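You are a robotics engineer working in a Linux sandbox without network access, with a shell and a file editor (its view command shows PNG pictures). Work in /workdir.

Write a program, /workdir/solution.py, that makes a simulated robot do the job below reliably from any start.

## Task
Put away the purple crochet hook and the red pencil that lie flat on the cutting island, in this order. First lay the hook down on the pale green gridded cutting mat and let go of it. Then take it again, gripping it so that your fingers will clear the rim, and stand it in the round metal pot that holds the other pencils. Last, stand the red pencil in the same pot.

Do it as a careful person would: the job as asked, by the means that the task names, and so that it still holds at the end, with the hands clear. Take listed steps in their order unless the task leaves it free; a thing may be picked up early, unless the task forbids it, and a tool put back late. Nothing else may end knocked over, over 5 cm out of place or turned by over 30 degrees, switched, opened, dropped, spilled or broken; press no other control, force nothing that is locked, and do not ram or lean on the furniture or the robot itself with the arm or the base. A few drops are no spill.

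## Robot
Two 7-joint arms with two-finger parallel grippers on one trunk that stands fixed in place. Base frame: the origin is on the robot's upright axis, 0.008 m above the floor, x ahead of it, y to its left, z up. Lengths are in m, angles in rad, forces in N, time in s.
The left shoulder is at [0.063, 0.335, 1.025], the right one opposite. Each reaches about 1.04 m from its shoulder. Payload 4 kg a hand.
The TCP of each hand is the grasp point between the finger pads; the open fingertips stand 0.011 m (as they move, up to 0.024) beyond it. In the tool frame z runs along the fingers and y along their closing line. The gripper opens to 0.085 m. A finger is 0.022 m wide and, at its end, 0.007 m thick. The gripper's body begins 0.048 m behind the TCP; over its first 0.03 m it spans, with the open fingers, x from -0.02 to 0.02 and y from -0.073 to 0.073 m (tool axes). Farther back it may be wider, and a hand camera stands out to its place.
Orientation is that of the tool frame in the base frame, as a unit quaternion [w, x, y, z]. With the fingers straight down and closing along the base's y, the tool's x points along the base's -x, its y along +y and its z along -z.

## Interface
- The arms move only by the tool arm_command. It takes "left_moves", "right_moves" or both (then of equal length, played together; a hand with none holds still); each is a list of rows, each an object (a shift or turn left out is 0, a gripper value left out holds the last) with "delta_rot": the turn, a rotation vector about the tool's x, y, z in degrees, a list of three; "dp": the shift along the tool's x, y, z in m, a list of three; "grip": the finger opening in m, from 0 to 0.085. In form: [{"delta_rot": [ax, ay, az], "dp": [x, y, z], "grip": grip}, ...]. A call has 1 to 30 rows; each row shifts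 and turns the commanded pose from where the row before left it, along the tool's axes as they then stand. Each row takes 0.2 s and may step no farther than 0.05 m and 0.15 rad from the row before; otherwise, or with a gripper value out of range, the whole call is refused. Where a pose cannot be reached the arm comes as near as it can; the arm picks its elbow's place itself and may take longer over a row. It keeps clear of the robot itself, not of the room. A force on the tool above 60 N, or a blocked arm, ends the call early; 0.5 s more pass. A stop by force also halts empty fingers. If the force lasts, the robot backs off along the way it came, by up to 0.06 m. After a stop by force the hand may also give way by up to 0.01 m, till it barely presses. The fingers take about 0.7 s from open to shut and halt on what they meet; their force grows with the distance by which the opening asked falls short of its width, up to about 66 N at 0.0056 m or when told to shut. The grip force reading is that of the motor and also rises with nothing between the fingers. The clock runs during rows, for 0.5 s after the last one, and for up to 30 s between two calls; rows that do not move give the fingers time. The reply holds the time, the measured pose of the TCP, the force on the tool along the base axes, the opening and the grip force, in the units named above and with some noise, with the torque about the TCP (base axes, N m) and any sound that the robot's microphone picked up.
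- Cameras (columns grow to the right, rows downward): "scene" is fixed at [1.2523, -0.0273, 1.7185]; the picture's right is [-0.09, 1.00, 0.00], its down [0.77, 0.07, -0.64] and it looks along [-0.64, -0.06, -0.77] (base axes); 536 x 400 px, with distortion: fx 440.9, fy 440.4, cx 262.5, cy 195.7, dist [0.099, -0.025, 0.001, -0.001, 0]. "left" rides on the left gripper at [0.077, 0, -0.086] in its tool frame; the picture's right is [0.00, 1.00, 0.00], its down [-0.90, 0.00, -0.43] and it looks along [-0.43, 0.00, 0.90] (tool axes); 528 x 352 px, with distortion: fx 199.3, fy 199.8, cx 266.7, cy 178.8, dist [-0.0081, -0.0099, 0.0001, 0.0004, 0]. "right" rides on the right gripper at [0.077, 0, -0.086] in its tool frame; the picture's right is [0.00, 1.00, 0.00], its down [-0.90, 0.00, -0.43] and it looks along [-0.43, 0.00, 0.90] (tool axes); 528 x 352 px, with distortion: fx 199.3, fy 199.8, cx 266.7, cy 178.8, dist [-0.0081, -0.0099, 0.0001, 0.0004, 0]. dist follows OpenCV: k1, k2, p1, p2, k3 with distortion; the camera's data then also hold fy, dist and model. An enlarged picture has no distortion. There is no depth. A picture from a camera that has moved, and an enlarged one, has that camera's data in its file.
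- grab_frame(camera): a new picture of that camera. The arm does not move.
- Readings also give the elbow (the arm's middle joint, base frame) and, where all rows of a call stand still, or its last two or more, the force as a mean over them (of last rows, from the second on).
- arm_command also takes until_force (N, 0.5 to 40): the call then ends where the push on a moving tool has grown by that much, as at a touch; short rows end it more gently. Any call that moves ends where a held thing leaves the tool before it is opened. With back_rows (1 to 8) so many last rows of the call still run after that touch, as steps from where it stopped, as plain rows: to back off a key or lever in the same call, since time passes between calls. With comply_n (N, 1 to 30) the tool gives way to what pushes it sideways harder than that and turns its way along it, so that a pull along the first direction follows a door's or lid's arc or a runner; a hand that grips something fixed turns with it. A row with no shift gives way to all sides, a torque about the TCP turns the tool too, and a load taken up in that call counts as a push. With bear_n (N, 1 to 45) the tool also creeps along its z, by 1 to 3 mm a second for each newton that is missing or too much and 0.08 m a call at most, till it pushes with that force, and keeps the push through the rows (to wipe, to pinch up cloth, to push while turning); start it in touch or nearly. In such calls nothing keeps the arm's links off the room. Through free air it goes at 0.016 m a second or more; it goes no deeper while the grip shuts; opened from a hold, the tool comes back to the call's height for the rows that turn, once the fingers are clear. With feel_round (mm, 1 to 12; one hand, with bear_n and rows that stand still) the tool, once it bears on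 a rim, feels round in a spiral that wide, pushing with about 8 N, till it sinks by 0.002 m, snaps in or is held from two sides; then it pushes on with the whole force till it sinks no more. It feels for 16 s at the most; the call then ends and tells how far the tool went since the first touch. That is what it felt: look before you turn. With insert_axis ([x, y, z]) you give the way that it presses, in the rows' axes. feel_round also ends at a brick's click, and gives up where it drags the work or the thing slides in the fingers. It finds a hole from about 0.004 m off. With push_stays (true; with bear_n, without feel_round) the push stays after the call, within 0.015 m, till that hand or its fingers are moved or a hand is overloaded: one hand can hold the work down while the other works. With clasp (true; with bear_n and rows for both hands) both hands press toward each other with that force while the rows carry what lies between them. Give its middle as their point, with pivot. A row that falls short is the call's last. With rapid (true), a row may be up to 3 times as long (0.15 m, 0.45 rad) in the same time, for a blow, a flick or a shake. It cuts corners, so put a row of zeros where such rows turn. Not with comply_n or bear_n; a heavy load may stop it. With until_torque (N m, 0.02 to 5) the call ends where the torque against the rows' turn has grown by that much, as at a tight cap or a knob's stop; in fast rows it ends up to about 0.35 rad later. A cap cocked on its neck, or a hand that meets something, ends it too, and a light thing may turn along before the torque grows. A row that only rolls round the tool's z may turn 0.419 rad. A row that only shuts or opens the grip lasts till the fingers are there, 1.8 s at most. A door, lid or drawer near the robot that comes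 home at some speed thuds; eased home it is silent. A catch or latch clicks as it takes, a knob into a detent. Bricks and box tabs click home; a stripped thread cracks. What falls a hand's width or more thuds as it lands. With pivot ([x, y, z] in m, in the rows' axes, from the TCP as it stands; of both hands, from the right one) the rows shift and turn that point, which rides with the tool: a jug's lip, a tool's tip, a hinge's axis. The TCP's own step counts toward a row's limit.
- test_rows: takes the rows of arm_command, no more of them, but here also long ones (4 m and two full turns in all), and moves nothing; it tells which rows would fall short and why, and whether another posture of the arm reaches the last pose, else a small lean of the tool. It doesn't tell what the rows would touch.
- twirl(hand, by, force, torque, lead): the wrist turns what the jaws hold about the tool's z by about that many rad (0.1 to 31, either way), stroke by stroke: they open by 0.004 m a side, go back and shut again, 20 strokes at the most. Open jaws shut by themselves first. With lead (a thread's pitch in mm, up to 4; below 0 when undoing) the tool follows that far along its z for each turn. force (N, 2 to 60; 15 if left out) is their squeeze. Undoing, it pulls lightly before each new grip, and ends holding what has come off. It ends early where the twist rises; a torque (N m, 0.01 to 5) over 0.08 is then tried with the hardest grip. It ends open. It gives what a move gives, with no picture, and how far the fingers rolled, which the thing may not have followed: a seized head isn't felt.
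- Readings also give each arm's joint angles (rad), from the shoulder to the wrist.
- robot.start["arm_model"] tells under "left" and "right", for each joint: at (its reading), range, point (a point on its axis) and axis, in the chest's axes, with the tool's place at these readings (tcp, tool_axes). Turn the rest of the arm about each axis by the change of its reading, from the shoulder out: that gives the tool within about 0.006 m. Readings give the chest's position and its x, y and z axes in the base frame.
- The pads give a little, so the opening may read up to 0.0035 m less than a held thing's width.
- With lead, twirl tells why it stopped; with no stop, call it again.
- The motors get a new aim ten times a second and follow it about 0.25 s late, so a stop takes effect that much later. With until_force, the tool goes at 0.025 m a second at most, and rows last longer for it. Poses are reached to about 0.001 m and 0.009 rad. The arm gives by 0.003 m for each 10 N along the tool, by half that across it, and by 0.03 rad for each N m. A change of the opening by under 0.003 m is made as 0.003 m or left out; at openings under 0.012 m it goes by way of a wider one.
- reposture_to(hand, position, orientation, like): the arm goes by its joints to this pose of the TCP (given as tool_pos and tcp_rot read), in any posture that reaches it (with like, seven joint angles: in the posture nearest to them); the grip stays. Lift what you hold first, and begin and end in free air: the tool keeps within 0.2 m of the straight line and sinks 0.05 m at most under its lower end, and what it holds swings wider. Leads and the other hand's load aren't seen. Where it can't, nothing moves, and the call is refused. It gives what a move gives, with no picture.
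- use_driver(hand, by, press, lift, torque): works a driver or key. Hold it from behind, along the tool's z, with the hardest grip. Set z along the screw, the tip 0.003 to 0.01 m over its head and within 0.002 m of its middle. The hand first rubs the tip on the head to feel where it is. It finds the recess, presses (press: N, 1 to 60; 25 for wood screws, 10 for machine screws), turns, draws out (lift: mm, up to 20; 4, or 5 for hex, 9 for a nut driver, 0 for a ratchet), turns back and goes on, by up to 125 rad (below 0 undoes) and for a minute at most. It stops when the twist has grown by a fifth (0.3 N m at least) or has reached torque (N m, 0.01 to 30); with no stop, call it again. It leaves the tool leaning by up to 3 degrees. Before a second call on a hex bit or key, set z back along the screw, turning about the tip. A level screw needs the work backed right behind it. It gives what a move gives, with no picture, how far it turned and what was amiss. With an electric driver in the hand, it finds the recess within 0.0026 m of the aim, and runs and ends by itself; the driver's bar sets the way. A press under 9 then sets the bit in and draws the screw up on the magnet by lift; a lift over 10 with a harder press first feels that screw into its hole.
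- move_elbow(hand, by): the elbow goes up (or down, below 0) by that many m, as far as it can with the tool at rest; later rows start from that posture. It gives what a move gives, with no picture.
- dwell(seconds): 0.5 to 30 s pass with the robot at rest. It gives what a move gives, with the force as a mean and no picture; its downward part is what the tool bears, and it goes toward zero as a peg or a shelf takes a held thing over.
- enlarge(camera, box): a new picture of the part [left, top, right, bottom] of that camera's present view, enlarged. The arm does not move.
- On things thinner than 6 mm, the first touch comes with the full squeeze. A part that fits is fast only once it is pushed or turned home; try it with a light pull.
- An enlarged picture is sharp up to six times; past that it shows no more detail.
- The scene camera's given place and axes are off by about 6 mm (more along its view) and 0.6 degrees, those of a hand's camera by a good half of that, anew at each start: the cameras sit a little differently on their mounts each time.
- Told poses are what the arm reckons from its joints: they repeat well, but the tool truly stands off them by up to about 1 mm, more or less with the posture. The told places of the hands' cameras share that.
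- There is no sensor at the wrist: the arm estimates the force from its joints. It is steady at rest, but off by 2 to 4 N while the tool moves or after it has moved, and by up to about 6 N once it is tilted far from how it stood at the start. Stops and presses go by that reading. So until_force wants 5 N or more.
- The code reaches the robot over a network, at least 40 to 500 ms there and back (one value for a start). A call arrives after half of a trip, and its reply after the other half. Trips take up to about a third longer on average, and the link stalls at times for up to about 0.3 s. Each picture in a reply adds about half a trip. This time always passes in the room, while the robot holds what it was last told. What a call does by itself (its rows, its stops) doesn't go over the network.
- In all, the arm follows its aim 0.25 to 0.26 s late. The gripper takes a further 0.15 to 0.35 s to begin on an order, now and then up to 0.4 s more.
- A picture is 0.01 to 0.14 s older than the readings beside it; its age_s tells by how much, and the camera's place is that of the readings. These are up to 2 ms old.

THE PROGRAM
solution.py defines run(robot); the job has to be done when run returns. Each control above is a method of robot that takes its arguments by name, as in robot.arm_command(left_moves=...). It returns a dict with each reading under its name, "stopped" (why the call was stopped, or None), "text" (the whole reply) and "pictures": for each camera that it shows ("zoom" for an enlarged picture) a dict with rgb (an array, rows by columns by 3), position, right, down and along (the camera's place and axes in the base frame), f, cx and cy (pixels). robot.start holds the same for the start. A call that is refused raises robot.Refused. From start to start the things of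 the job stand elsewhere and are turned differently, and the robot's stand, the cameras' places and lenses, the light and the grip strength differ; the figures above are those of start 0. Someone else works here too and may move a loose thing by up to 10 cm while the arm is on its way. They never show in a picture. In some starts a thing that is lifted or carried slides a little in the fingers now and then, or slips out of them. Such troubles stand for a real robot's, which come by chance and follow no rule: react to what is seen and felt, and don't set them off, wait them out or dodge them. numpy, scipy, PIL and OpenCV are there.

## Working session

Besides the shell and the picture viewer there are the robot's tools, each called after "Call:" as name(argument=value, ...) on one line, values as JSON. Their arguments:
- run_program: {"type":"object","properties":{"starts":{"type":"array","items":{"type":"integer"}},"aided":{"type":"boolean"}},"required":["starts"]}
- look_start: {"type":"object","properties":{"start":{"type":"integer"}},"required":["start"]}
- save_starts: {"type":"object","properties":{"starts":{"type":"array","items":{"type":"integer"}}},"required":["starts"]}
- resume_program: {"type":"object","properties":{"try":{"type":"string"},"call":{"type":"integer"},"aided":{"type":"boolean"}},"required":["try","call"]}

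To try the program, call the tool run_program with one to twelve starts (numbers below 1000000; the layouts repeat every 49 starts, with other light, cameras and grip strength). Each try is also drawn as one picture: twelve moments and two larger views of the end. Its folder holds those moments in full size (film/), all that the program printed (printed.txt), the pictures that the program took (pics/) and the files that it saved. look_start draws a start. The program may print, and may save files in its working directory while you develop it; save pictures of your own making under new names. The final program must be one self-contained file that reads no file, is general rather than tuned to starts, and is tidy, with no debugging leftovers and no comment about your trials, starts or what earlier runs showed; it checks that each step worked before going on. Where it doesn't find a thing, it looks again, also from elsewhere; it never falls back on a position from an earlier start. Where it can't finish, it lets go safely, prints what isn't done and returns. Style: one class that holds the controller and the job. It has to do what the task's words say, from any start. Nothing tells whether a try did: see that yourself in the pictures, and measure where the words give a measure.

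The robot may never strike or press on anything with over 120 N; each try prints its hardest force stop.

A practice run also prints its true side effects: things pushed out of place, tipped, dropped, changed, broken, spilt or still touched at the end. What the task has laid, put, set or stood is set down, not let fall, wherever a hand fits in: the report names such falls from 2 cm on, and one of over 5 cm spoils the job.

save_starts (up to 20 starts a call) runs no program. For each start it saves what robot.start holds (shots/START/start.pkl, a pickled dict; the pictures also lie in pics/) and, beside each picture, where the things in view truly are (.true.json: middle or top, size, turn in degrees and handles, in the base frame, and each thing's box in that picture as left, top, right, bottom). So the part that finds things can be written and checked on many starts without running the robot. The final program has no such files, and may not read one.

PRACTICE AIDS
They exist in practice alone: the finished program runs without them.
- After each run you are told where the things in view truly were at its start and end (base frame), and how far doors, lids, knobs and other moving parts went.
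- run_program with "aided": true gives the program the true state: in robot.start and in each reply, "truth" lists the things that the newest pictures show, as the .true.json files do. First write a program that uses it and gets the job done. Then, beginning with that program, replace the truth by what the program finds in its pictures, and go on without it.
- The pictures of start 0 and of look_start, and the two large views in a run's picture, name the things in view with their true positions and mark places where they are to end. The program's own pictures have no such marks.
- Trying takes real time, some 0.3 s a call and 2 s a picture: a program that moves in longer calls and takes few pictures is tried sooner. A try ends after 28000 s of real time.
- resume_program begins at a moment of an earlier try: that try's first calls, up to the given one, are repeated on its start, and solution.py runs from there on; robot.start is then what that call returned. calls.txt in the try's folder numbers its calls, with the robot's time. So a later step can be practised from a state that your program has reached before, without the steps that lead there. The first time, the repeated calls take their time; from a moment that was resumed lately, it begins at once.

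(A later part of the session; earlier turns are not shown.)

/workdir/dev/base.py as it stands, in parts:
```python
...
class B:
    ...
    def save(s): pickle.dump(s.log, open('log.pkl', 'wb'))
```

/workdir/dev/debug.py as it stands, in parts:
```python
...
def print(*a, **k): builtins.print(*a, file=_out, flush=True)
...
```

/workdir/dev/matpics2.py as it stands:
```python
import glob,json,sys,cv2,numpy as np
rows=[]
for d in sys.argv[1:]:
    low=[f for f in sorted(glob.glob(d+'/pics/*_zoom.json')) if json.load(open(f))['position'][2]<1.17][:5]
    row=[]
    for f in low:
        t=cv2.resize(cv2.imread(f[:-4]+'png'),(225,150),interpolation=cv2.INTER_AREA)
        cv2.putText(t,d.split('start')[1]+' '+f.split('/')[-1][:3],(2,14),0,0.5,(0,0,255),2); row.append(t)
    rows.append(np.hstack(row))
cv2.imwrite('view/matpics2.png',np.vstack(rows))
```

Call:
run_program(starts=[843476,372339,385393,303726,399496,370600,386616,761870,129561,207590,267585,574602])

```text
start 843476: the program ran to its end; ended at 284 s after 157 calls; force stops 0; side effects: none; picture: runs/076_start843476/film.png
truly, at the start (base frame, m): crochet hook middle [0.717, 0.043, 0.945], turned 169.0 degrees; cutting mat top [0.768, -0.203, 0.943], turned -178.0 degrees; pencil middle [0.63, 0.172, 0.944], turned -177.0 degrees; thread tangle middle [0.529, -0.071, 0.947], turned -116.0 degrees; pin box middle [0.528, 0.109, 0.952], turned -178.0 degrees; marking chalk middle [0.627, -0.15, 0.947], turned -158.0 degrees; thread tangle middle [0.542, -0.331, 0.947], turned -114.0 degrees; thimble middle [0.615, -0.268, 0.954], turned -178.0 degrees; pencil middle [0.65, 0.221, 1.027], turned -179.0 degrees; pencil middle [0.648, 0.243, 1.03], turned -178.0 degrees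; pencil middle [0.694, 0.196, 1.032], turned -178.0 degrees; thread catcher middle [0.559, 0.35, 0.811], turned -178.0 degrees; pencil middle [0.691, 0.272, 1.028], turned -178.0 degrees; pencil pot middle [0.684, 0.234, 1.0], turned -178.0 degrees; pencil middle [0.719, 0.217, 1.036], turned -178.0 degrees; pencil middle [0.717, 0.253, 1.024], turned -178.0 degrees
truly, at the end (base frame, m): crochet hook middle [0.667, 0.207, 1.016], turned -35.0 degrees; cutting mat top [0.769, -0.204, 0.943], turned -178.0 degrees; pencil pot top [0.684, 0.234, 0.944], turned -178.0 degrees; pencil middle [0.671, 0.266, 1.023], turned 58.0 degrees; thread tangle middle [0.542, -0.331, 0.947], turned -114.0 degrees; pencil middle [0.648, 0.243, 1.03], turned -178.0 degrees; thread catcher middle [0.559, 0.35, 0.811], turned -178.0 degrees
truly, parts that move: near island drawer slides from 0 (shut) to 312 (open) mm: 0 at the start, 0 to 0 on the way, 0 at the end

start 372339: the program ran to its end; ended at 344 s after 164 calls; force stops 0; side effects: none; picture: runs/076_start372339/film.png
truly, at the start (base frame, m): crochet hook middle [0.695, 0.048, 0.936], turned 178.0 degrees; cutting mat top [0.815, -0.19, 0.933], turned -173.0 degrees; pencil middle [0.645, 0.172, 0.935], turned -173.0 degrees; pin box middle [0.548, 0.1, 0.943], turned -173.0 degrees; pencil middle [0.687, 0.195, 1.017], turned -175.0 degrees; thread catcher middle [0.557, 0.342, 0.802], turned -173.0 degrees; thread tangle middle [0.565, -0.08, 0.938], turned -111.0 degrees; pencil middle [0.724, 0.249, 1.018], turned -174.0 degrees; pencil middle [0.733, 0.173, 1.022], turned -174.0 degrees; pencil pot middle [0.72, 0.21, 0.991], turned -174.0 degrees; pencil middle [0.756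, 0.195, 1.026], turned -174.0 degrees; pencil middle [0.751, 0.231, 1.014], turned -174.0 degrees; marking chalk middle [0.67, -0.15, 0.938], turned -153.0 degrees; thread tangle middle [0.601, -0.337, 0.938], turned -109.0 degrees; thimble middle [0.669, -0.269, 0.944], turned -173.0 degrees
truly, at the end (base frame, m): crochet hook middle [0.706, 0.181, 1.007], turned -20.0 degrees; cutting mat top [0.816, -0.191, 0.933], turned -173.0 degrees; pencil pot top [0.721, 0.209, 0.935], turned -174.0 degrees; pencil middle [0.703, 0.238, 1.014], turned 49.0 degrees; thread tangle middle [0.601, -0.337, 0.938], turned -109.0 degrees
truly, parts that move: near island drawer slides from 0 (shut) to 312 (open) mm: 0 at the start, 0 to 0 on the way, 0 at the end
the pencil is not where it was expected

start 385393: the program ran to its end; ended at 313 s after 165 calls; force stops 0; side effects: none; picture: runs/076_start385393/film.png
truly, at the start (base frame, m): crochet hook middle [0.686, 0.008, 0.93], turned -33.0 degrees; cutting mat top [0.904, 0.083, 0.927], turned -85.0 degrees; pencil middle [0.537, -0.078, 0.929], turned -83.0 degrees; pencil middle [0.466, -0.065, 1.015], turned -85.0 degrees; pencil middle [0.451, 0.003, 1.009], turned -85.0 degrees; pencil middle [0.434, -0.023, 1.012], turned -85.0 degrees; pencil middle [0.487, 0.008, 1.02], turned -84.0 degrees; pencil middle [0.487, -0.062, 1.011], turned -85.0 degrees; pencil middle [0.51, -0.016, 1.016], turned -85.0 degrees; pencil pot middle [0.472, -0.028, 0.985], turned -85.0 degrees; thread catcher middle [0.364, -0.161, 0.796], turned -85.0 degrees; pattern portfolio middle [0.529, 0.289, 0.969], turned -82.0 degrees; pattern portfolio middle [0.529, 0.28, 0.961], turned -70.0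 degrees; pattern portfolio middle [0.526, 0.281, 0.95], turned -81.0 degrees; pattern portfolio middle [0.533, 0.272, 0.931], turned -78.0 degrees; pattern portfolio middle [0.537, 0.288, 0.94], turned -70.0 degrees
truly, at the end (base frame, m): crochet hook middle [0.449, -0.049, 1.0], turned -39.0 degrees; cutting mat top [0.904, 0.083, 0.927], turned -85.0 degrees; pencil pot top [0.472, -0.028, 0.929], turned -85.0 degrees; pencil middle [0.505, -0.04, 1.008], turned 133.0 degrees; pattern portfolio middle [0.529, 0.289, 0.969], turned -82.0 degrees; pattern portfolio middle [0.529, 0.28, 0.961], turned -70.0 degrees; pattern portfolio middle [0.526, 0.281, 0.95], turned -81.0 degrees; pattern portfolio middle [0.537, 0.288, 0.94], turned -70.0 degrees; pattern portfolio middle [0.533, 0.272, 0.931], turned -78.0 degrees
truly, parts that move: near island drawer slides from 0 (shut) to 312 (open) mm: 0 at the start, 0 to 0 on the way, 0 at the end

start 303726: the program ran to its end; ended at 308 s after 151 calls; force stops 0; side effects: none; picture: runs/076_start303726/film.png
truly, at the start (base frame, m): crochet hook middle [0.701, -0.095, 0.932], turned 79.0 degrees; cutting mat top [0.768, -0.285, 0.93], turned 178.0 degrees; pencil pot top [0.713, 0.158, 0.931], turned 178.0 degrees; pencil middle [0.655, 0.099, 0.931], turned 179.0 degrees; pin box middle [0.549, 0.043, 0.939], turned 178.0 degrees; pencil middle [0.678, 0.169, 1.017], turned 178.0 degrees; pencil middle [0.678, 0.147, 1.014], turned 177.0 degrees; thread tangle middle [0.538, -0.137, 0.934], turned -120.0 degrees; thread catcher middle [0.596, 0.281, 0.798], turned 178.0 degrees; pencil middle [0.72, 0.119, 1.019], turned 178.0 degrees; pencil middle [0.723, 0.195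, 1.015], turned 178.0 degrees; pencil pot middle [0.713, 0.158, 0.987], turned 178.0 degrees; pencil middle [0.747, 0.138, 1.022], turned 178.0 degrees; pencil middle [0.747, 0.174, 1.011], turned 178.0 degrees; marking chalk middle [0.631, -0.222, 0.934], turned -162.0 degrees; thread tangle middle [0.534, -0.397, 0.934], turned -118.0 degrees
truly, at the end (base frame, m): crochet hook middle [0.695, 0.131, 1.003], turned -41.0 degrees; cutting mat top [0.768, -0.286, 0.93], turned 178.0 degrees; pencil pot top [0.713, 0.158, 0.931], turned 178.0 degrees; pencil middle [0.704, 0.191, 1.009], turned 49.0 degrees; thread tangle middle [0.534, -0.397, 0.934], turned -118.0 degrees; thimble middle [0.611, -0.34, 0.941], turned 178.0 degrees
truly, parts that move: near island drawer slides from 0 (shut) to 312 (open) mm: 0 at the start, 0 to 0 on the way, 0 at the end

start 399496: the program ran to its end; ended at 428 s after 247 calls; force stops 0; side effects: none; picture: runs/076_start399496/film.png
truly, at the start (base frame, m): crochet hook middle [0.743, -0.178, 0.939], turned -82.0 degrees; cutting mat top [0.886, 0.06, 0.936], turned -83.0 degrees; pencil middle [0.536, -0.162, 0.937], turned -82.0 degrees; pencil middle [0.449, -0.082, 1.017], turned -84.0 degrees; pencil middle [0.485, -0.077, 1.029], turned -83.0 degrees; pencil middle [0.431, -0.109, 1.021], turned -84.0 degrees; pencil middle [0.507, -0.1, 1.025], turned -84.0 degrees; pencil middle [0.464, -0.15, 1.024], turned -84.0 degrees; pattern portfolio middle [0.521, 0.205, 0.977], turned -81.0 degrees; pattern portfolio middle [0.522, 0.196, 0.969], turned -69.0 degrees; pattern portfolio middle [0.519, 0.197, 0.958], turned -80.0 degrees; pencil pot middle [0.47, -0.113, 0.993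], turned -84.0 degrees; pencil middle [0.485, -0.146, 1.02], turned -84.0 degrees; pattern portfolio middle [0.525, 0.187, 0.939], turned -77.0 degrees; pattern portfolio middle [0.53, 0.204, 0.948], turned -69.0 degrees; thread catcher middle [0.365, -0.247, 0.804], turned -84.0 degrees
truly, at the end (base frame, m): crochet hook middle [0.442, -0.13, 1.009], turned -52.0 degrees; cutting mat top [0.886, 0.06, 0.936], turned -83.0 degrees; pencil pot top [0.47, -0.113, 0.937], turned -84.0 degrees; pencil middle [0.502, -0.128, 1.017], turned -120.0 degrees; pencil middle [0.464, -0.15, 1.024], turned -84.0 degrees; pencil middle [0.485, -0.146, 1.02], turned -84.0 degrees; pattern portfolio middle [0.521, 0.205, 0.977], turned -81.0 degrees; pencil middle [0.431, -0.109, 1.021], turned -84.0 degrees; thread catcher middle [0.365, -0.247, 0.804], turned -84.0 degrees; pattern portfolio middle [0.522, 0.196, 0.969], turned -69.0 degrees; pattern portfolio middle [0.519, 0.197, 0.958], turned -80.0 degrees; pattern portfolio middle [0.53, 0.204, 0.948], turned -69.0 degrees; pencil middle [0.449, -0.082, 1.017], turned -84.0 degrees; pencil middle [0.507, -0.1, 1.025], turned -84.0 degrees; pencil pot middle [0.47, -0.113, 0.993], turned -84.0 degrees; pattern portfolio middle [0.525, 0.187, 0.939], turned -77.0 degrees
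truly, parts that move: near island drawer slides from 0 (shut) to 312 (open) mm: 0 at the start, 0 to 0 on the way, 0 at the end
the hook is not where it was expected
stopped in row 4 (left hand): the held thing left the tool; the commanded pose is now the measured one
stopped in row 4 (left hand): the held thing left the tool; the commanded pose is now the measured one

start 370600: the program ran to its end; ended at 300 s after 155 calls; force stops 0; side effects: none; picture: runs/076_start370600/film.png
truly, at the start (base frame, m): crochet hook middle [0.65, -0.06, 0.93], turned 103.0 degrees; cutting mat top [0.749, -0.27, 0.927], turned 178.0 degrees; pencil middle [0.636, 0.114, 0.928], turned 179.0 degrees; thread tangle middle [0.519, -0.122, 0.932], turned -120.0 degrees; pin box middle [0.53, 0.058, 0.937], turned 178.0 degrees; pencil middle [0.66, 0.162, 1.011], turned 177.0 degrees; pencil middle [0.66, 0.183, 1.015], turned 178.0 degrees; marking chalk middle [0.612, -0.207, 0.931], turned -162.0 degrees; thread tangle middle [0.514, -0.382, 0.932], turned -118.0 degrees; thread catcher middle [0.578, 0.296, 0.795], turned 178.0 degrees; thimble middle [0.592, -0.324, 0.938], turned 178.0 degrees; pencil middle [0.702, 0.134, 1.016], turned 178.0 degrees; pencil middle [0.705, 0.21, 1.012], turned 178.0 degrees; pencil pot middle [0.695, 0.172, 0.984], turned 178.0 degrees; pencil middle [0.729, 0.152, 1.02], turned 178.0 degrees; pencil middle [0.729, 0.189, 1.008], turned 178.0 degrees
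truly, at the end (base frame, m): crochet hook middle [0.675, 0.147, 1.0], turned -30.0 degrees; cutting mat top [0.749, -0.27, 0.927], turned 178.0 degrees; pencil pot top [0.695, 0.172, 0.928], turned 178.0 degrees; pencil middle [0.686, 0.205, 1.007], turned 55.0 degrees; thread tangle middle [0.514, -0.382, 0.932], turned -118.0 degrees; thimble middle [0.592, -0.324, 0.938], turned 178.0 degrees
truly, parts that move: near island drawer slides from 0 (shut) to 312 (open) mm: 0 at the start, 0 to 0 on the way, 0 at the end

start 386616: the program ran to its end; ended at 317 s after 172 calls; force stops 0; side effects: none; picture: runs/076_start386616/film.png
truly, at the start (base frame, m): crochet hook middle [0.615, -0.093, 0.939], turned 85.0 degrees; cutting mat top [0.903, 0.038, 0.936], turned -96.0 degrees; pencil middle [0.513, -0.051, 0.937], turned -94.0 degrees; pencil middle [0.422, 0.023, 1.021], turned -96.0 degrees; pencil middle [0.444, 0.046, 1.017], turned -96.0 degrees; pencil middle [0.481, 0.044, 1.029], turned -95.0 degrees; pencil middle [0.445, -0.024, 1.023], turned -96.0 degrees; pencil middle [0.498, 0.016, 1.025], turned -96.0 degrees; pencil middle [0.467, -0.025, 1.02], turned -96.0 degrees; pencil pot middle [0.459, 0.011, 0.993], turned -96.0 degrees; pin box middle [0.563, -0.16, 0.946], turned -96.0 degrees; thread catcher middle [0.328, -0.098, 0.804], turned -96.0 degrees; pattern portfolio middle [0.573, 0.303, 0.969], turned -81.0 degrees; pattern portfolio middle [0.575, 0.312, 0.977], turned -93.0 degrees; pattern portfolio middle [0.571, 0.304, 0.958], turned -92.0 degrees; pattern portfolio middle [0.575, 0.294, 0.939], turned -89.0 degrees
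truly, at the end (base frame, m): crochet hook middle [0.43, -0.001, 1.009], turned -70.0 degrees; cutting mat top [0.903, 0.038, 0.936], turned -96.0 degrees; pencil pot top [0.459, 0.011, 0.937], turned -96.0 degrees; pencil middle [0.487, -0.005, 1.016], turned -149.0 degrees; pattern portfolio middle [0.575, 0.312, 0.977], turned -93.0 degrees; pattern portfolio middle [0.573, 0.303, 0.969], turned -81.0 degrees; pattern portfolio middle [0.571, 0.304, 0.958], turned -92.0 degrees; pattern portfolio middle [0.583, 0.309, 0.948], turned -81.0 degrees; pattern portfolio middle [0.575, 0.294, 0.939], turned -89.0 degrees
truly, parts that move: near island drawer slides from 0 (shut) to 312 (open) mm: 0 at the start, 0 to 0 on the way, 0 at the end
the hook is not where it was expected
the pencil has turned in the fingers

start 761870: the program ran to its end; ended at 746 s after 415 calls; force stops 0; side effects: none; picture: runs/076_start761870/film.png
truly, at the start (base frame, m): crochet hook middle [0.726, -0.061, 0.938], turned 22.0 degrees; cutting mat top [0.754, -0.306, 0.935], turned 176.0 degrees; pencil middle [0.653, 0.081, 0.936], turned 178.0 degrees; pin box middle [0.545, 0.028, 0.962], turned -4.0 degrees; thread tangle middle [0.528, -0.151, 0.94], turned -121.0 degrees; pencil middle [0.678, 0.15, 1.022], turned 176.0 degrees; pencil middle [0.677, 0.128, 1.019], turned 175.0 degrees; thread catcher middle [0.599, 0.265, 0.803], turned 176.0 degrees; marking chalk middle [0.619, -0.239, 0.939], turned -164.0 degrees; pencil middle [0.719, 0.099, 1.024], turned 176.0 degrees; thread tangle middle [0.517, -0.411, 0.94], turned -119.0 degrees; pencil middle [0.723, 0.175, 1.02], turned 176.0 degrees; thimble middle [0.595, -0.356,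 0.946], turned 176.0 degrees; pencil pot middle [0.712, 0.137, 0.992], turned 176.0 degrees; pencil middle [0.746, 0.117, 1.028], turned 176.0 degrees; pencil middle [0.747, 0.153, 1.016], turned 176.0 degrees
truly, at the end (base frame, m): crochet hook middle [0.682, 0.117, 1.008], turned -47.0 degrees; cutting mat top [0.754, -0.306, 0.935], turned 176.0 degrees; pencil pot top [0.709, 0.136, 0.936], turned 175.0 degrees; pencil middle [0.725, 0.147, 1.014], turned 76.0 degrees; thread tangle middle [0.517, -0.411, 0.94], turned -119.0 degrees; thimble middle [0.596, -0.356, 0.946], turned 176.0 degrees
truly, parts that move: near island drawer slides from 0 (shut) to 312 (open) mm: 0 at the start, 0 to 0 on the way, 0 at the end
stopped in row 6 (left hand): the held thing left the tool; the commanded pose is now the measured one
the pencil has turned in the fingers
stopped in row 11 (left hand): the force on the tool changed by as much as was asked; the commanded pose now lies on the row's line, as far along as the tool got
the pencil has turned in the fingers
stopped in row 11 (left hand): the force on the tool changed by as much as was asked; the commanded pose now lies on the row's line, as far along as the tool got
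stopped in row 19 (left hand): the held thing left the tool; the commanded pose is now the measured one
the pencil has turned in the fingers
the left arm fell short of its goal
stopped in row 4 (left hand): the held thing left the tool; the commanded pose is now the measured one
stopped in row 13 (left hand): the held thing left the tool; the commanded pose is now the measured one

start 129561: the program ran to its end; ended at 304 s after 141 calls; force stops 0; side effects: none; picture: runs/076_start129561/film.png
truly, at the start (base frame, m): crochet hook middle [0.607, 0.002, 0.944], turned 70.0 degrees; cutting mat top [0.906, 0.0, 0.941], turned -95.0 degrees; pencil middle [0.516, -0.092, 0.942], turned -94.0 degrees; pencil middle [0.448, -0.065, 1.029], turned -95.0 degrees; pencil middle [0.47, -0.066, 1.025], turned -96.0 degrees; pencil middle [0.447, 0.004, 1.022], turned -95.0 degrees; pencil middle [0.424, -0.018, 1.026], turned -95.0 degrees; pencil middle [0.5, -0.025, 1.03], turned -95.0 degrees; pencil middle [0.483, 0.002, 1.034], turned -95.0 degrees; pencil pot middle [0.461, -0.03, 0.999], turned -95.0 degrees; pin box middle [0.566, -0.201, 0.951], turned -95.0 degrees; thread catcher middle [0.331, -0.141, 0.81], turned -95.0 degrees; pattern portfolio middle [0.574, 0.262, 0.975], turned -81.0 degrees; pattern portfolio middle [0.575, 0.271, 0.983], turned -93.0 degrees; pattern portfolio middle [0.572, 0.264, 0.964], turned -91.0 degrees; pattern portfolio middle [0.576, 0.253, 0.945], turned -88.0 degrees
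truly, at the end (base frame, m): crochet hook middle [0.436, -0.047, 1.014], turned -48.0 degrees; cutting mat top [0.906, 0.0, 0.941], turned -95.0 degrees; pencil pot top [0.461, -0.03, 0.943], turned -95.0 degrees; pencil middle [0.493, -0.043, 1.021], turned -160.0 degrees; pattern portfolio middle [0.575, 0.271, 0.983], turned -93.0 degrees; pattern portfolio middle [0.574, 0.262, 0.975], turned -81.0 degrees; pattern portfolio middle [0.572, 0.264, 0.964], turned -91.0 degrees; pattern portfolio middle [0.583, 0.268, 0.954], turned -80.0 degrees; pattern portfolio middle [0.576, 0.253, 0.945], turned -88.0 degrees; pencil middle [0.448, -0.065, 1.029], turned -95.0 degrees
truly, parts that move: near island drawer slides from 0 (shut) to 312 (open) mm: 0 at the start, 0 to 0 on the way, 0 at the end

start 207590: the program ran to its end; ended at 323 s after 153 calls; force stops 0; side effects: none; picture: runs/076_start207590/film.png
truly, at the start (base frame, m): crochet hook middle [0.708, -0.01, 0.929], turned 122.0 degrees; cutting mat top [0.804, -0.241, 0.926], turned -177.0 degrees; pencil middle [0.661, 0.133, 0.927], turned -176.0 degrees; thread tangle middle [0.563, -0.112, 0.931], turned -115.0 degrees; pin box middle [0.56, 0.068, 0.953], turned 3.0 degrees; pencil middle [0.679, 0.203, 1.014], turned -178.0 degrees; marking chalk middle [0.662, -0.19, 0.93], turned -157.0 degrees; pencil middle [0.681, 0.182, 1.01], turned -178.0 degrees; thread tangle middle [0.58, -0.372, 0.931], turned -113.0 degrees; thread catcher middle [0.588, 0.309, 0.794], turned -177.0 degrees; thimble middle [0.652, -0.308, 0.937], turned -177.0 degrees; pencil middle [0.721, 0.233, 1.011], turned -177.0 degrees; pencil middle [0.725, 0.157, 1.015], turned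 -177.0 degrees; pencil pot middle [0.715, 0.195, 0.983], turned -177.0 degrees; pencil middle [0.75, 0.178, 1.019], turned -177.0 degrees; pencil middle [0.747, 0.214, 1.007], turned -178.0 degrees
truly, at the end (base frame, m): crochet hook middle [0.697, 0.17, 0.999], turned -32.0 degrees; cutting mat top [0.804, -0.241, 0.926], turned -177.0 degrees; pencil pot top [0.714, 0.196, 0.927], turned -177.0 degrees; pencil middle [0.694, 0.225, 1.007], turned 49.0 degrees; thread tangle middle [0.58, -0.372, 0.931], turned -113.0 degrees
truly, parts that move: near island drawer slides from 0 (shut) to 312 (open) mm: 0 at the start, 0 to 0 on the way, 0 at the end

start 267585: the program ran to its end; ended at 317 s after 145 calls; force stops 0; side effects: none; picture: runs/076_start267585/film.png
truly, at the start (base frame, m): crochet hook middle [0.664, 0.014, 0.943], turned 57.0 degrees; cutting mat top [0.926, 0.039, 0.94], turned -96.0 degrees; pencil middle [0.535, -0.046, 0.941], turned -95.0 degrees; pencil middle [0.444, 0.029, 1.025], turned -96.0 degrees; pencil middle [0.467, -0.018, 1.028], turned -96.0 degrees; pencil middle [0.467, 0.051, 1.021], turned -96.0 degrees; pencil middle [0.503, 0.049, 1.033], turned -96.0 degrees; pencil middle [0.489, -0.019, 1.024], turned -97.0 degrees; pencil middle [0.52, 0.021, 1.029], turned -96.0 degrees; pencil pot middle [0.481, 0.016, 0.998], turned -96.0 degrees; thread catcher middle [0.349, -0.092, 0.809], turned -96.0 degrees; pin box middle [0.583, -0.155, 0.968], turned 84.0 degrees; pattern portfolio middle [0.598, 0.307, 0.974], turned -82.0 degrees; pattern portfolio middle [0.6, 0.316, 0.982], turned -94.0 degrees; pattern portfolio middle [0.596, 0.309, 0.963], turned -92.0 degrees; pattern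 portfolio middle [0.6, 0.298, 0.944], turned -89.0 degrees
truly, at the end (base frame, m): crochet hook middle [0.452, 0.003, 1.013], turned -60.0 degrees; cutting mat top [0.924, 0.04, 0.94], turned -96.0 degrees; pencil pot top [0.481, 0.016, 0.942], turned -96.0 degrees; pencil middle [0.513, 0.001, 1.02], turned -152.0 degrees; pattern portfolio middle [0.6, 0.316, 0.982], turned -94.0 degrees; pattern portfolio middle [0.598, 0.307, 0.974], turned -82.0 degrees; pattern portfolio middle [0.596, 0.309, 0.963], turned -92.0 degrees; pattern portfolio middle [0.608, 0.313, 0.953], turned -81.0 degrees; pattern portfolio middle [0.6, 0.298, 0.944], turned -89.0 degrees
truly, parts that move: near island drawer slides from 0 (shut) to 312 (open) mm: 0 at the start, 0 to 0 on the way, 0 at the end

start 574602: the program ran to its end; ended at 372 s after 168 calls; force stops 0; side effects: none; picture: runs/076_start574602/film.png
truly, at the start (base frame, m): crochet hook middle [0.699, -0.003, 0.937], turned 126.0 degrees; cutting mat top [0.797, -0.225, 0.934], turned -177.0 degrees; pencil middle [0.648, 0.146, 0.936], turned -175.0 degrees; pin box middle [0.548, 0.08, 0.944], turned -177.0 degrees; pencil middle [0.664, 0.217, 1.022], turned -177.0 degrees; pencil middle [0.667, 0.196, 1.018], turned -177.0 degrees; pencil middle [0.712, 0.172, 1.023], turned -177.0 degrees; thread tangle middle [0.554, -0.1, 0.939], turned -114.0 degrees; thread catcher middle [0.572, 0.322, 0.803], turned -177.0 degrees; pencil middle [0.707, 0.248, 1.019], turned -177.0 degrees; pencil pot middle [0.701, 0.21, 0.992], turned -177.0 degrees; pencil middle [0.736, 0.193, 1.027], turned -176.0 degrees; pencil middle [0.733, 0.229, 1.015], turned -177.0 degrees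; thread tangle middle [0.575, -0.359, 0.939], turned -112.0 degrees; marking chalk middle [0.655, -0.176, 0.939], turned -157.0 degrees; thimble middle [0.646, -0.295, 0.945], turned -177.0 degrees
truly, at the end (base frame, m): crochet hook middle [0.689, 0.18, 1.007], turned -21.0 degrees; cutting mat top [0.799, -0.225, 0.934], turned -177.0 degrees; pencil pot top [0.701, 0.21, 0.936], turned -177.0 degrees; pencil middle [0.685, 0.241, 1.015], turned -10.0 degrees; thread tangle middle [0.575, -0.359, 0.939], turned -112.0 degrees
truly, parts that move: near island drawer slides from 0 (shut) to 312 (open) mm: 0 at the start, 0 to 0 on the way, 0 at the end
```

```bash
cd /workdir && python3 dev/matpics2.py runs/076_*; python3 - <<'E'
from PIL import Image, ImageDraw
import glob,json
fs=sorted(glob.glob('runs/076_start761870/pics/*zoom.png'))
print(len(fs))
fs=fs[-70:]
W,H=250,168
im=Image.new('RGB',(W*7,H*10))
for i,f in enumerate(fs):
    a=Image.open(f).convert('RGB'); a.thumbnail((W,H)); ImageDraw.Draw(a).text((3,3),f.split('/')[-1][:3],fill='cyan')
    im.paste(a,(W*(i%7),H*(i//7)))
im.save('view/all761870.png')
E
```

```text
92
```

View /workdir/view/all761870.png

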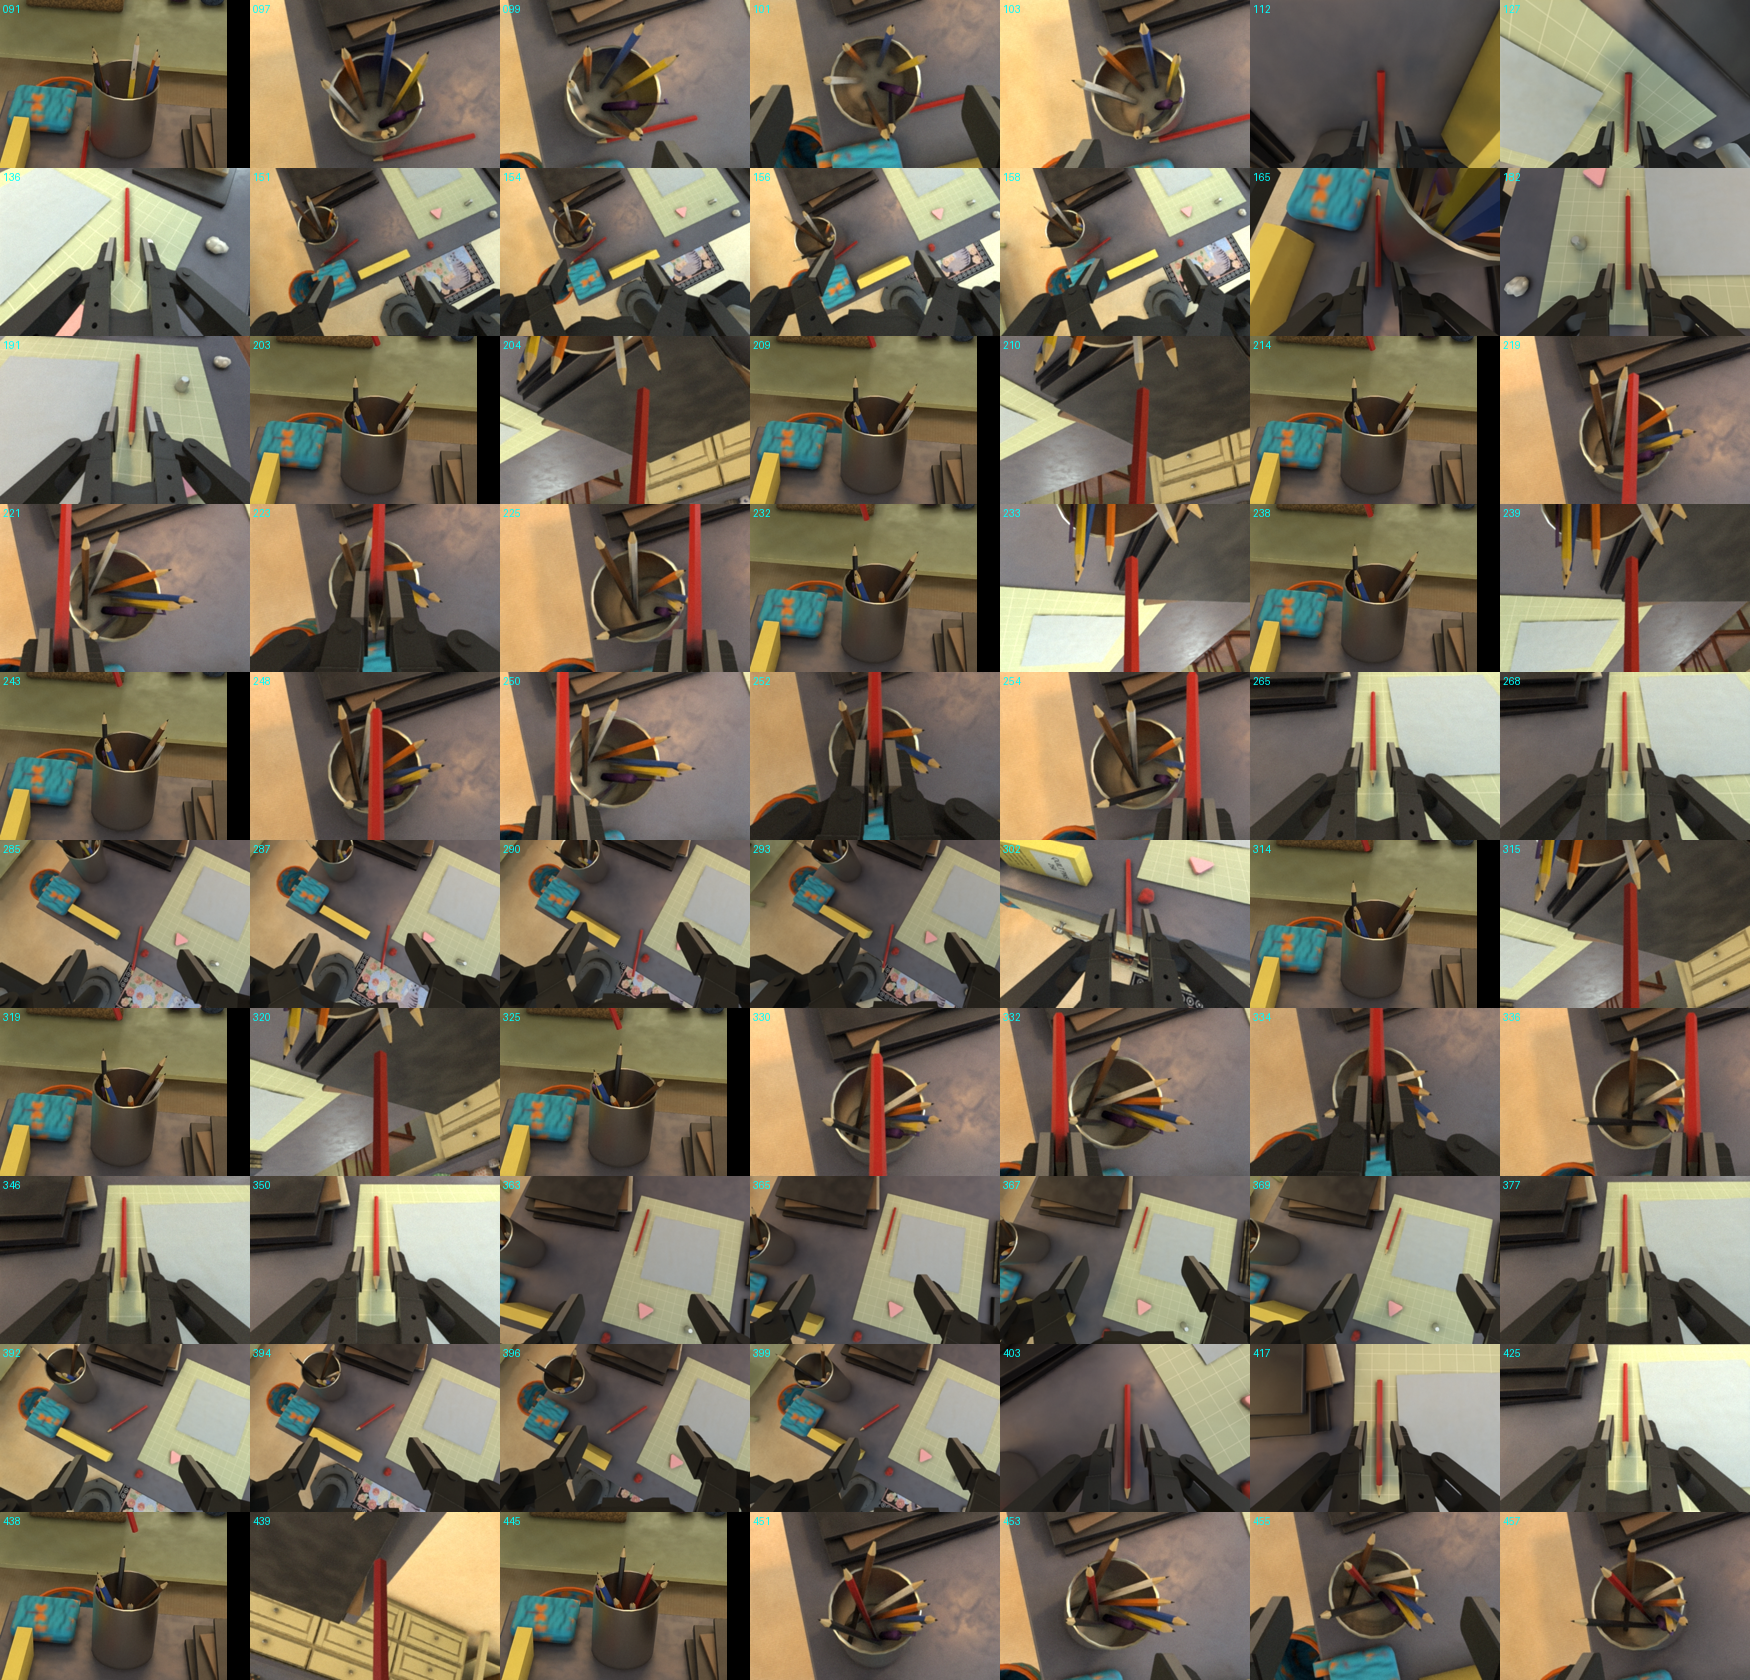

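View /workdir/view/matpics2.png

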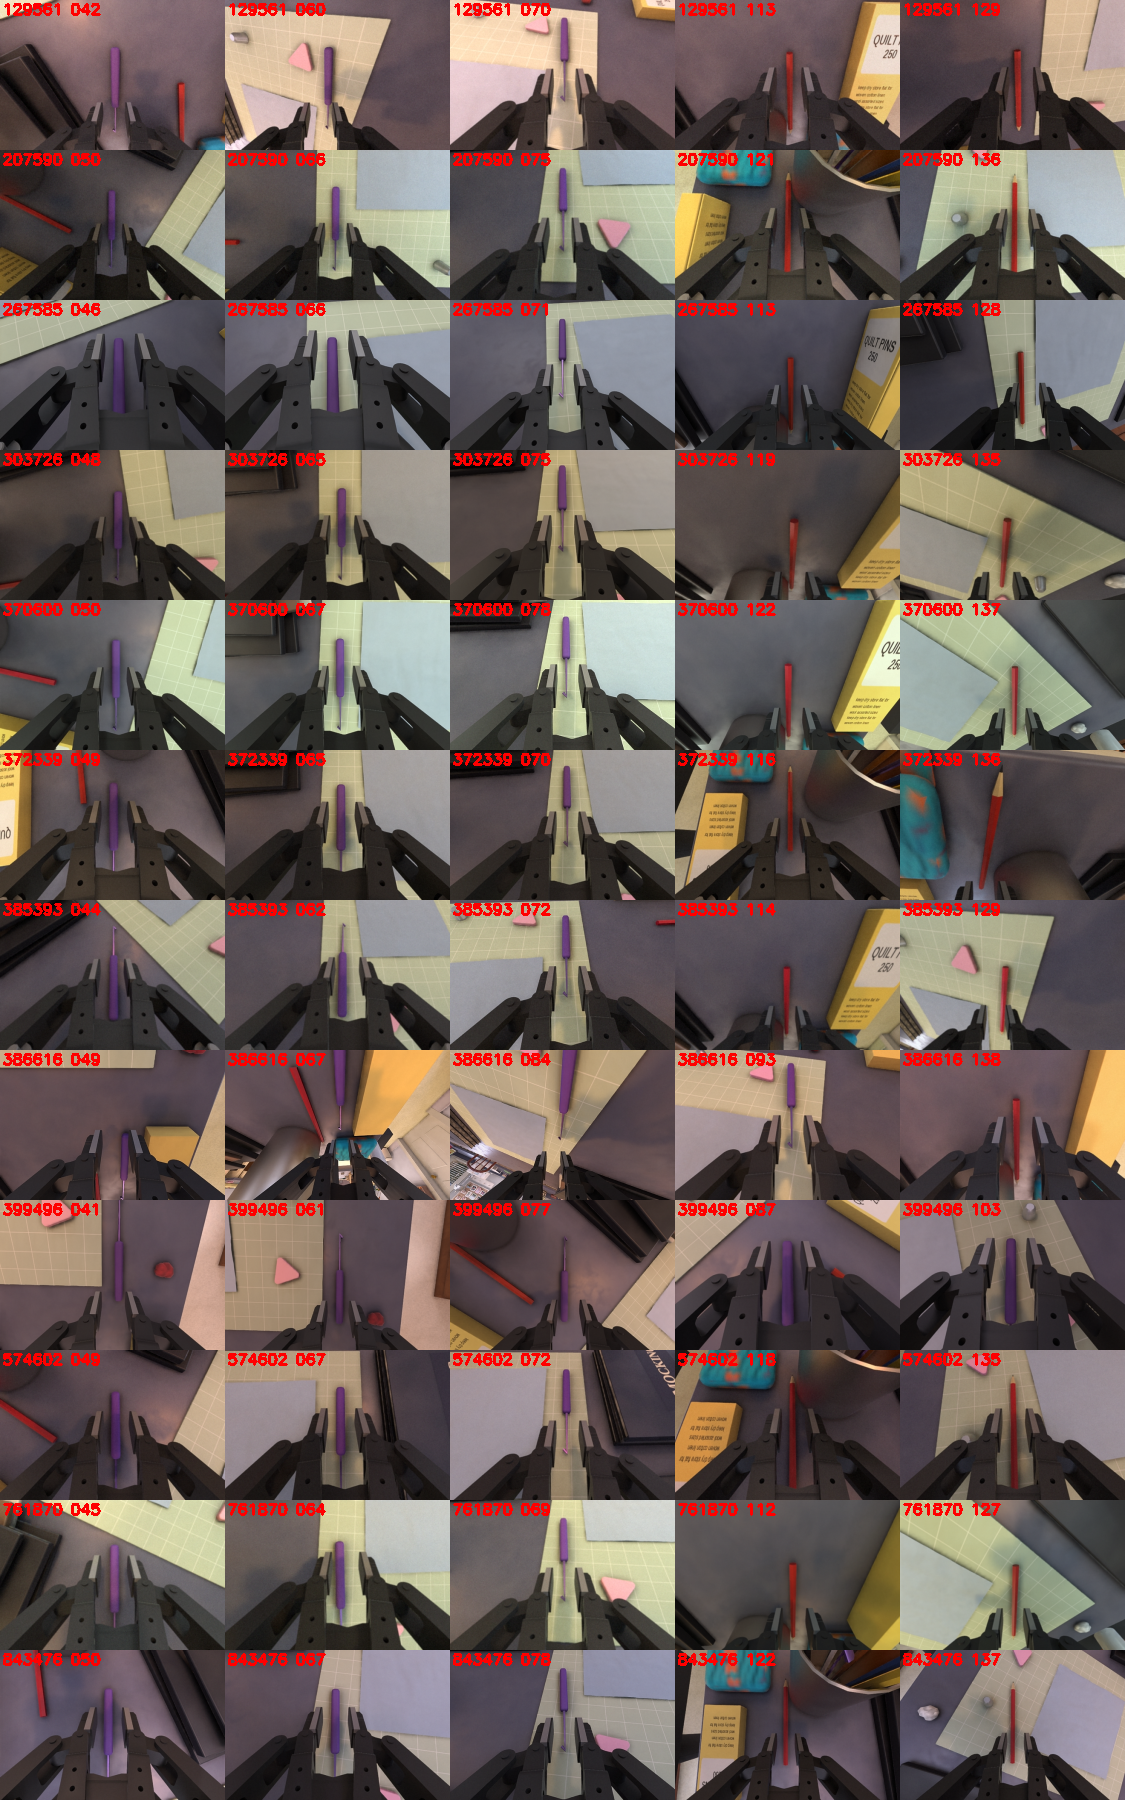

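```bash
cd /workdir && cmp solution.py runs/076_start574602/solution.py && cmp solution.py runs/073_start605278/solution.py && echo "same file as the last 24 tries"; python3 -m py_compile solution.py && grep -n -i -E "open\(|pickle|truth|debug|imwrite|imread" solution.py; grep -l -E "left the tool|slipped out" runs/07[36]_*/printed.txt | wc -l; grep -c "Not done" runs/07[36]_*/printed.txt | grep -v ":0"
```

```text
same file as the last 24 tries
5
```

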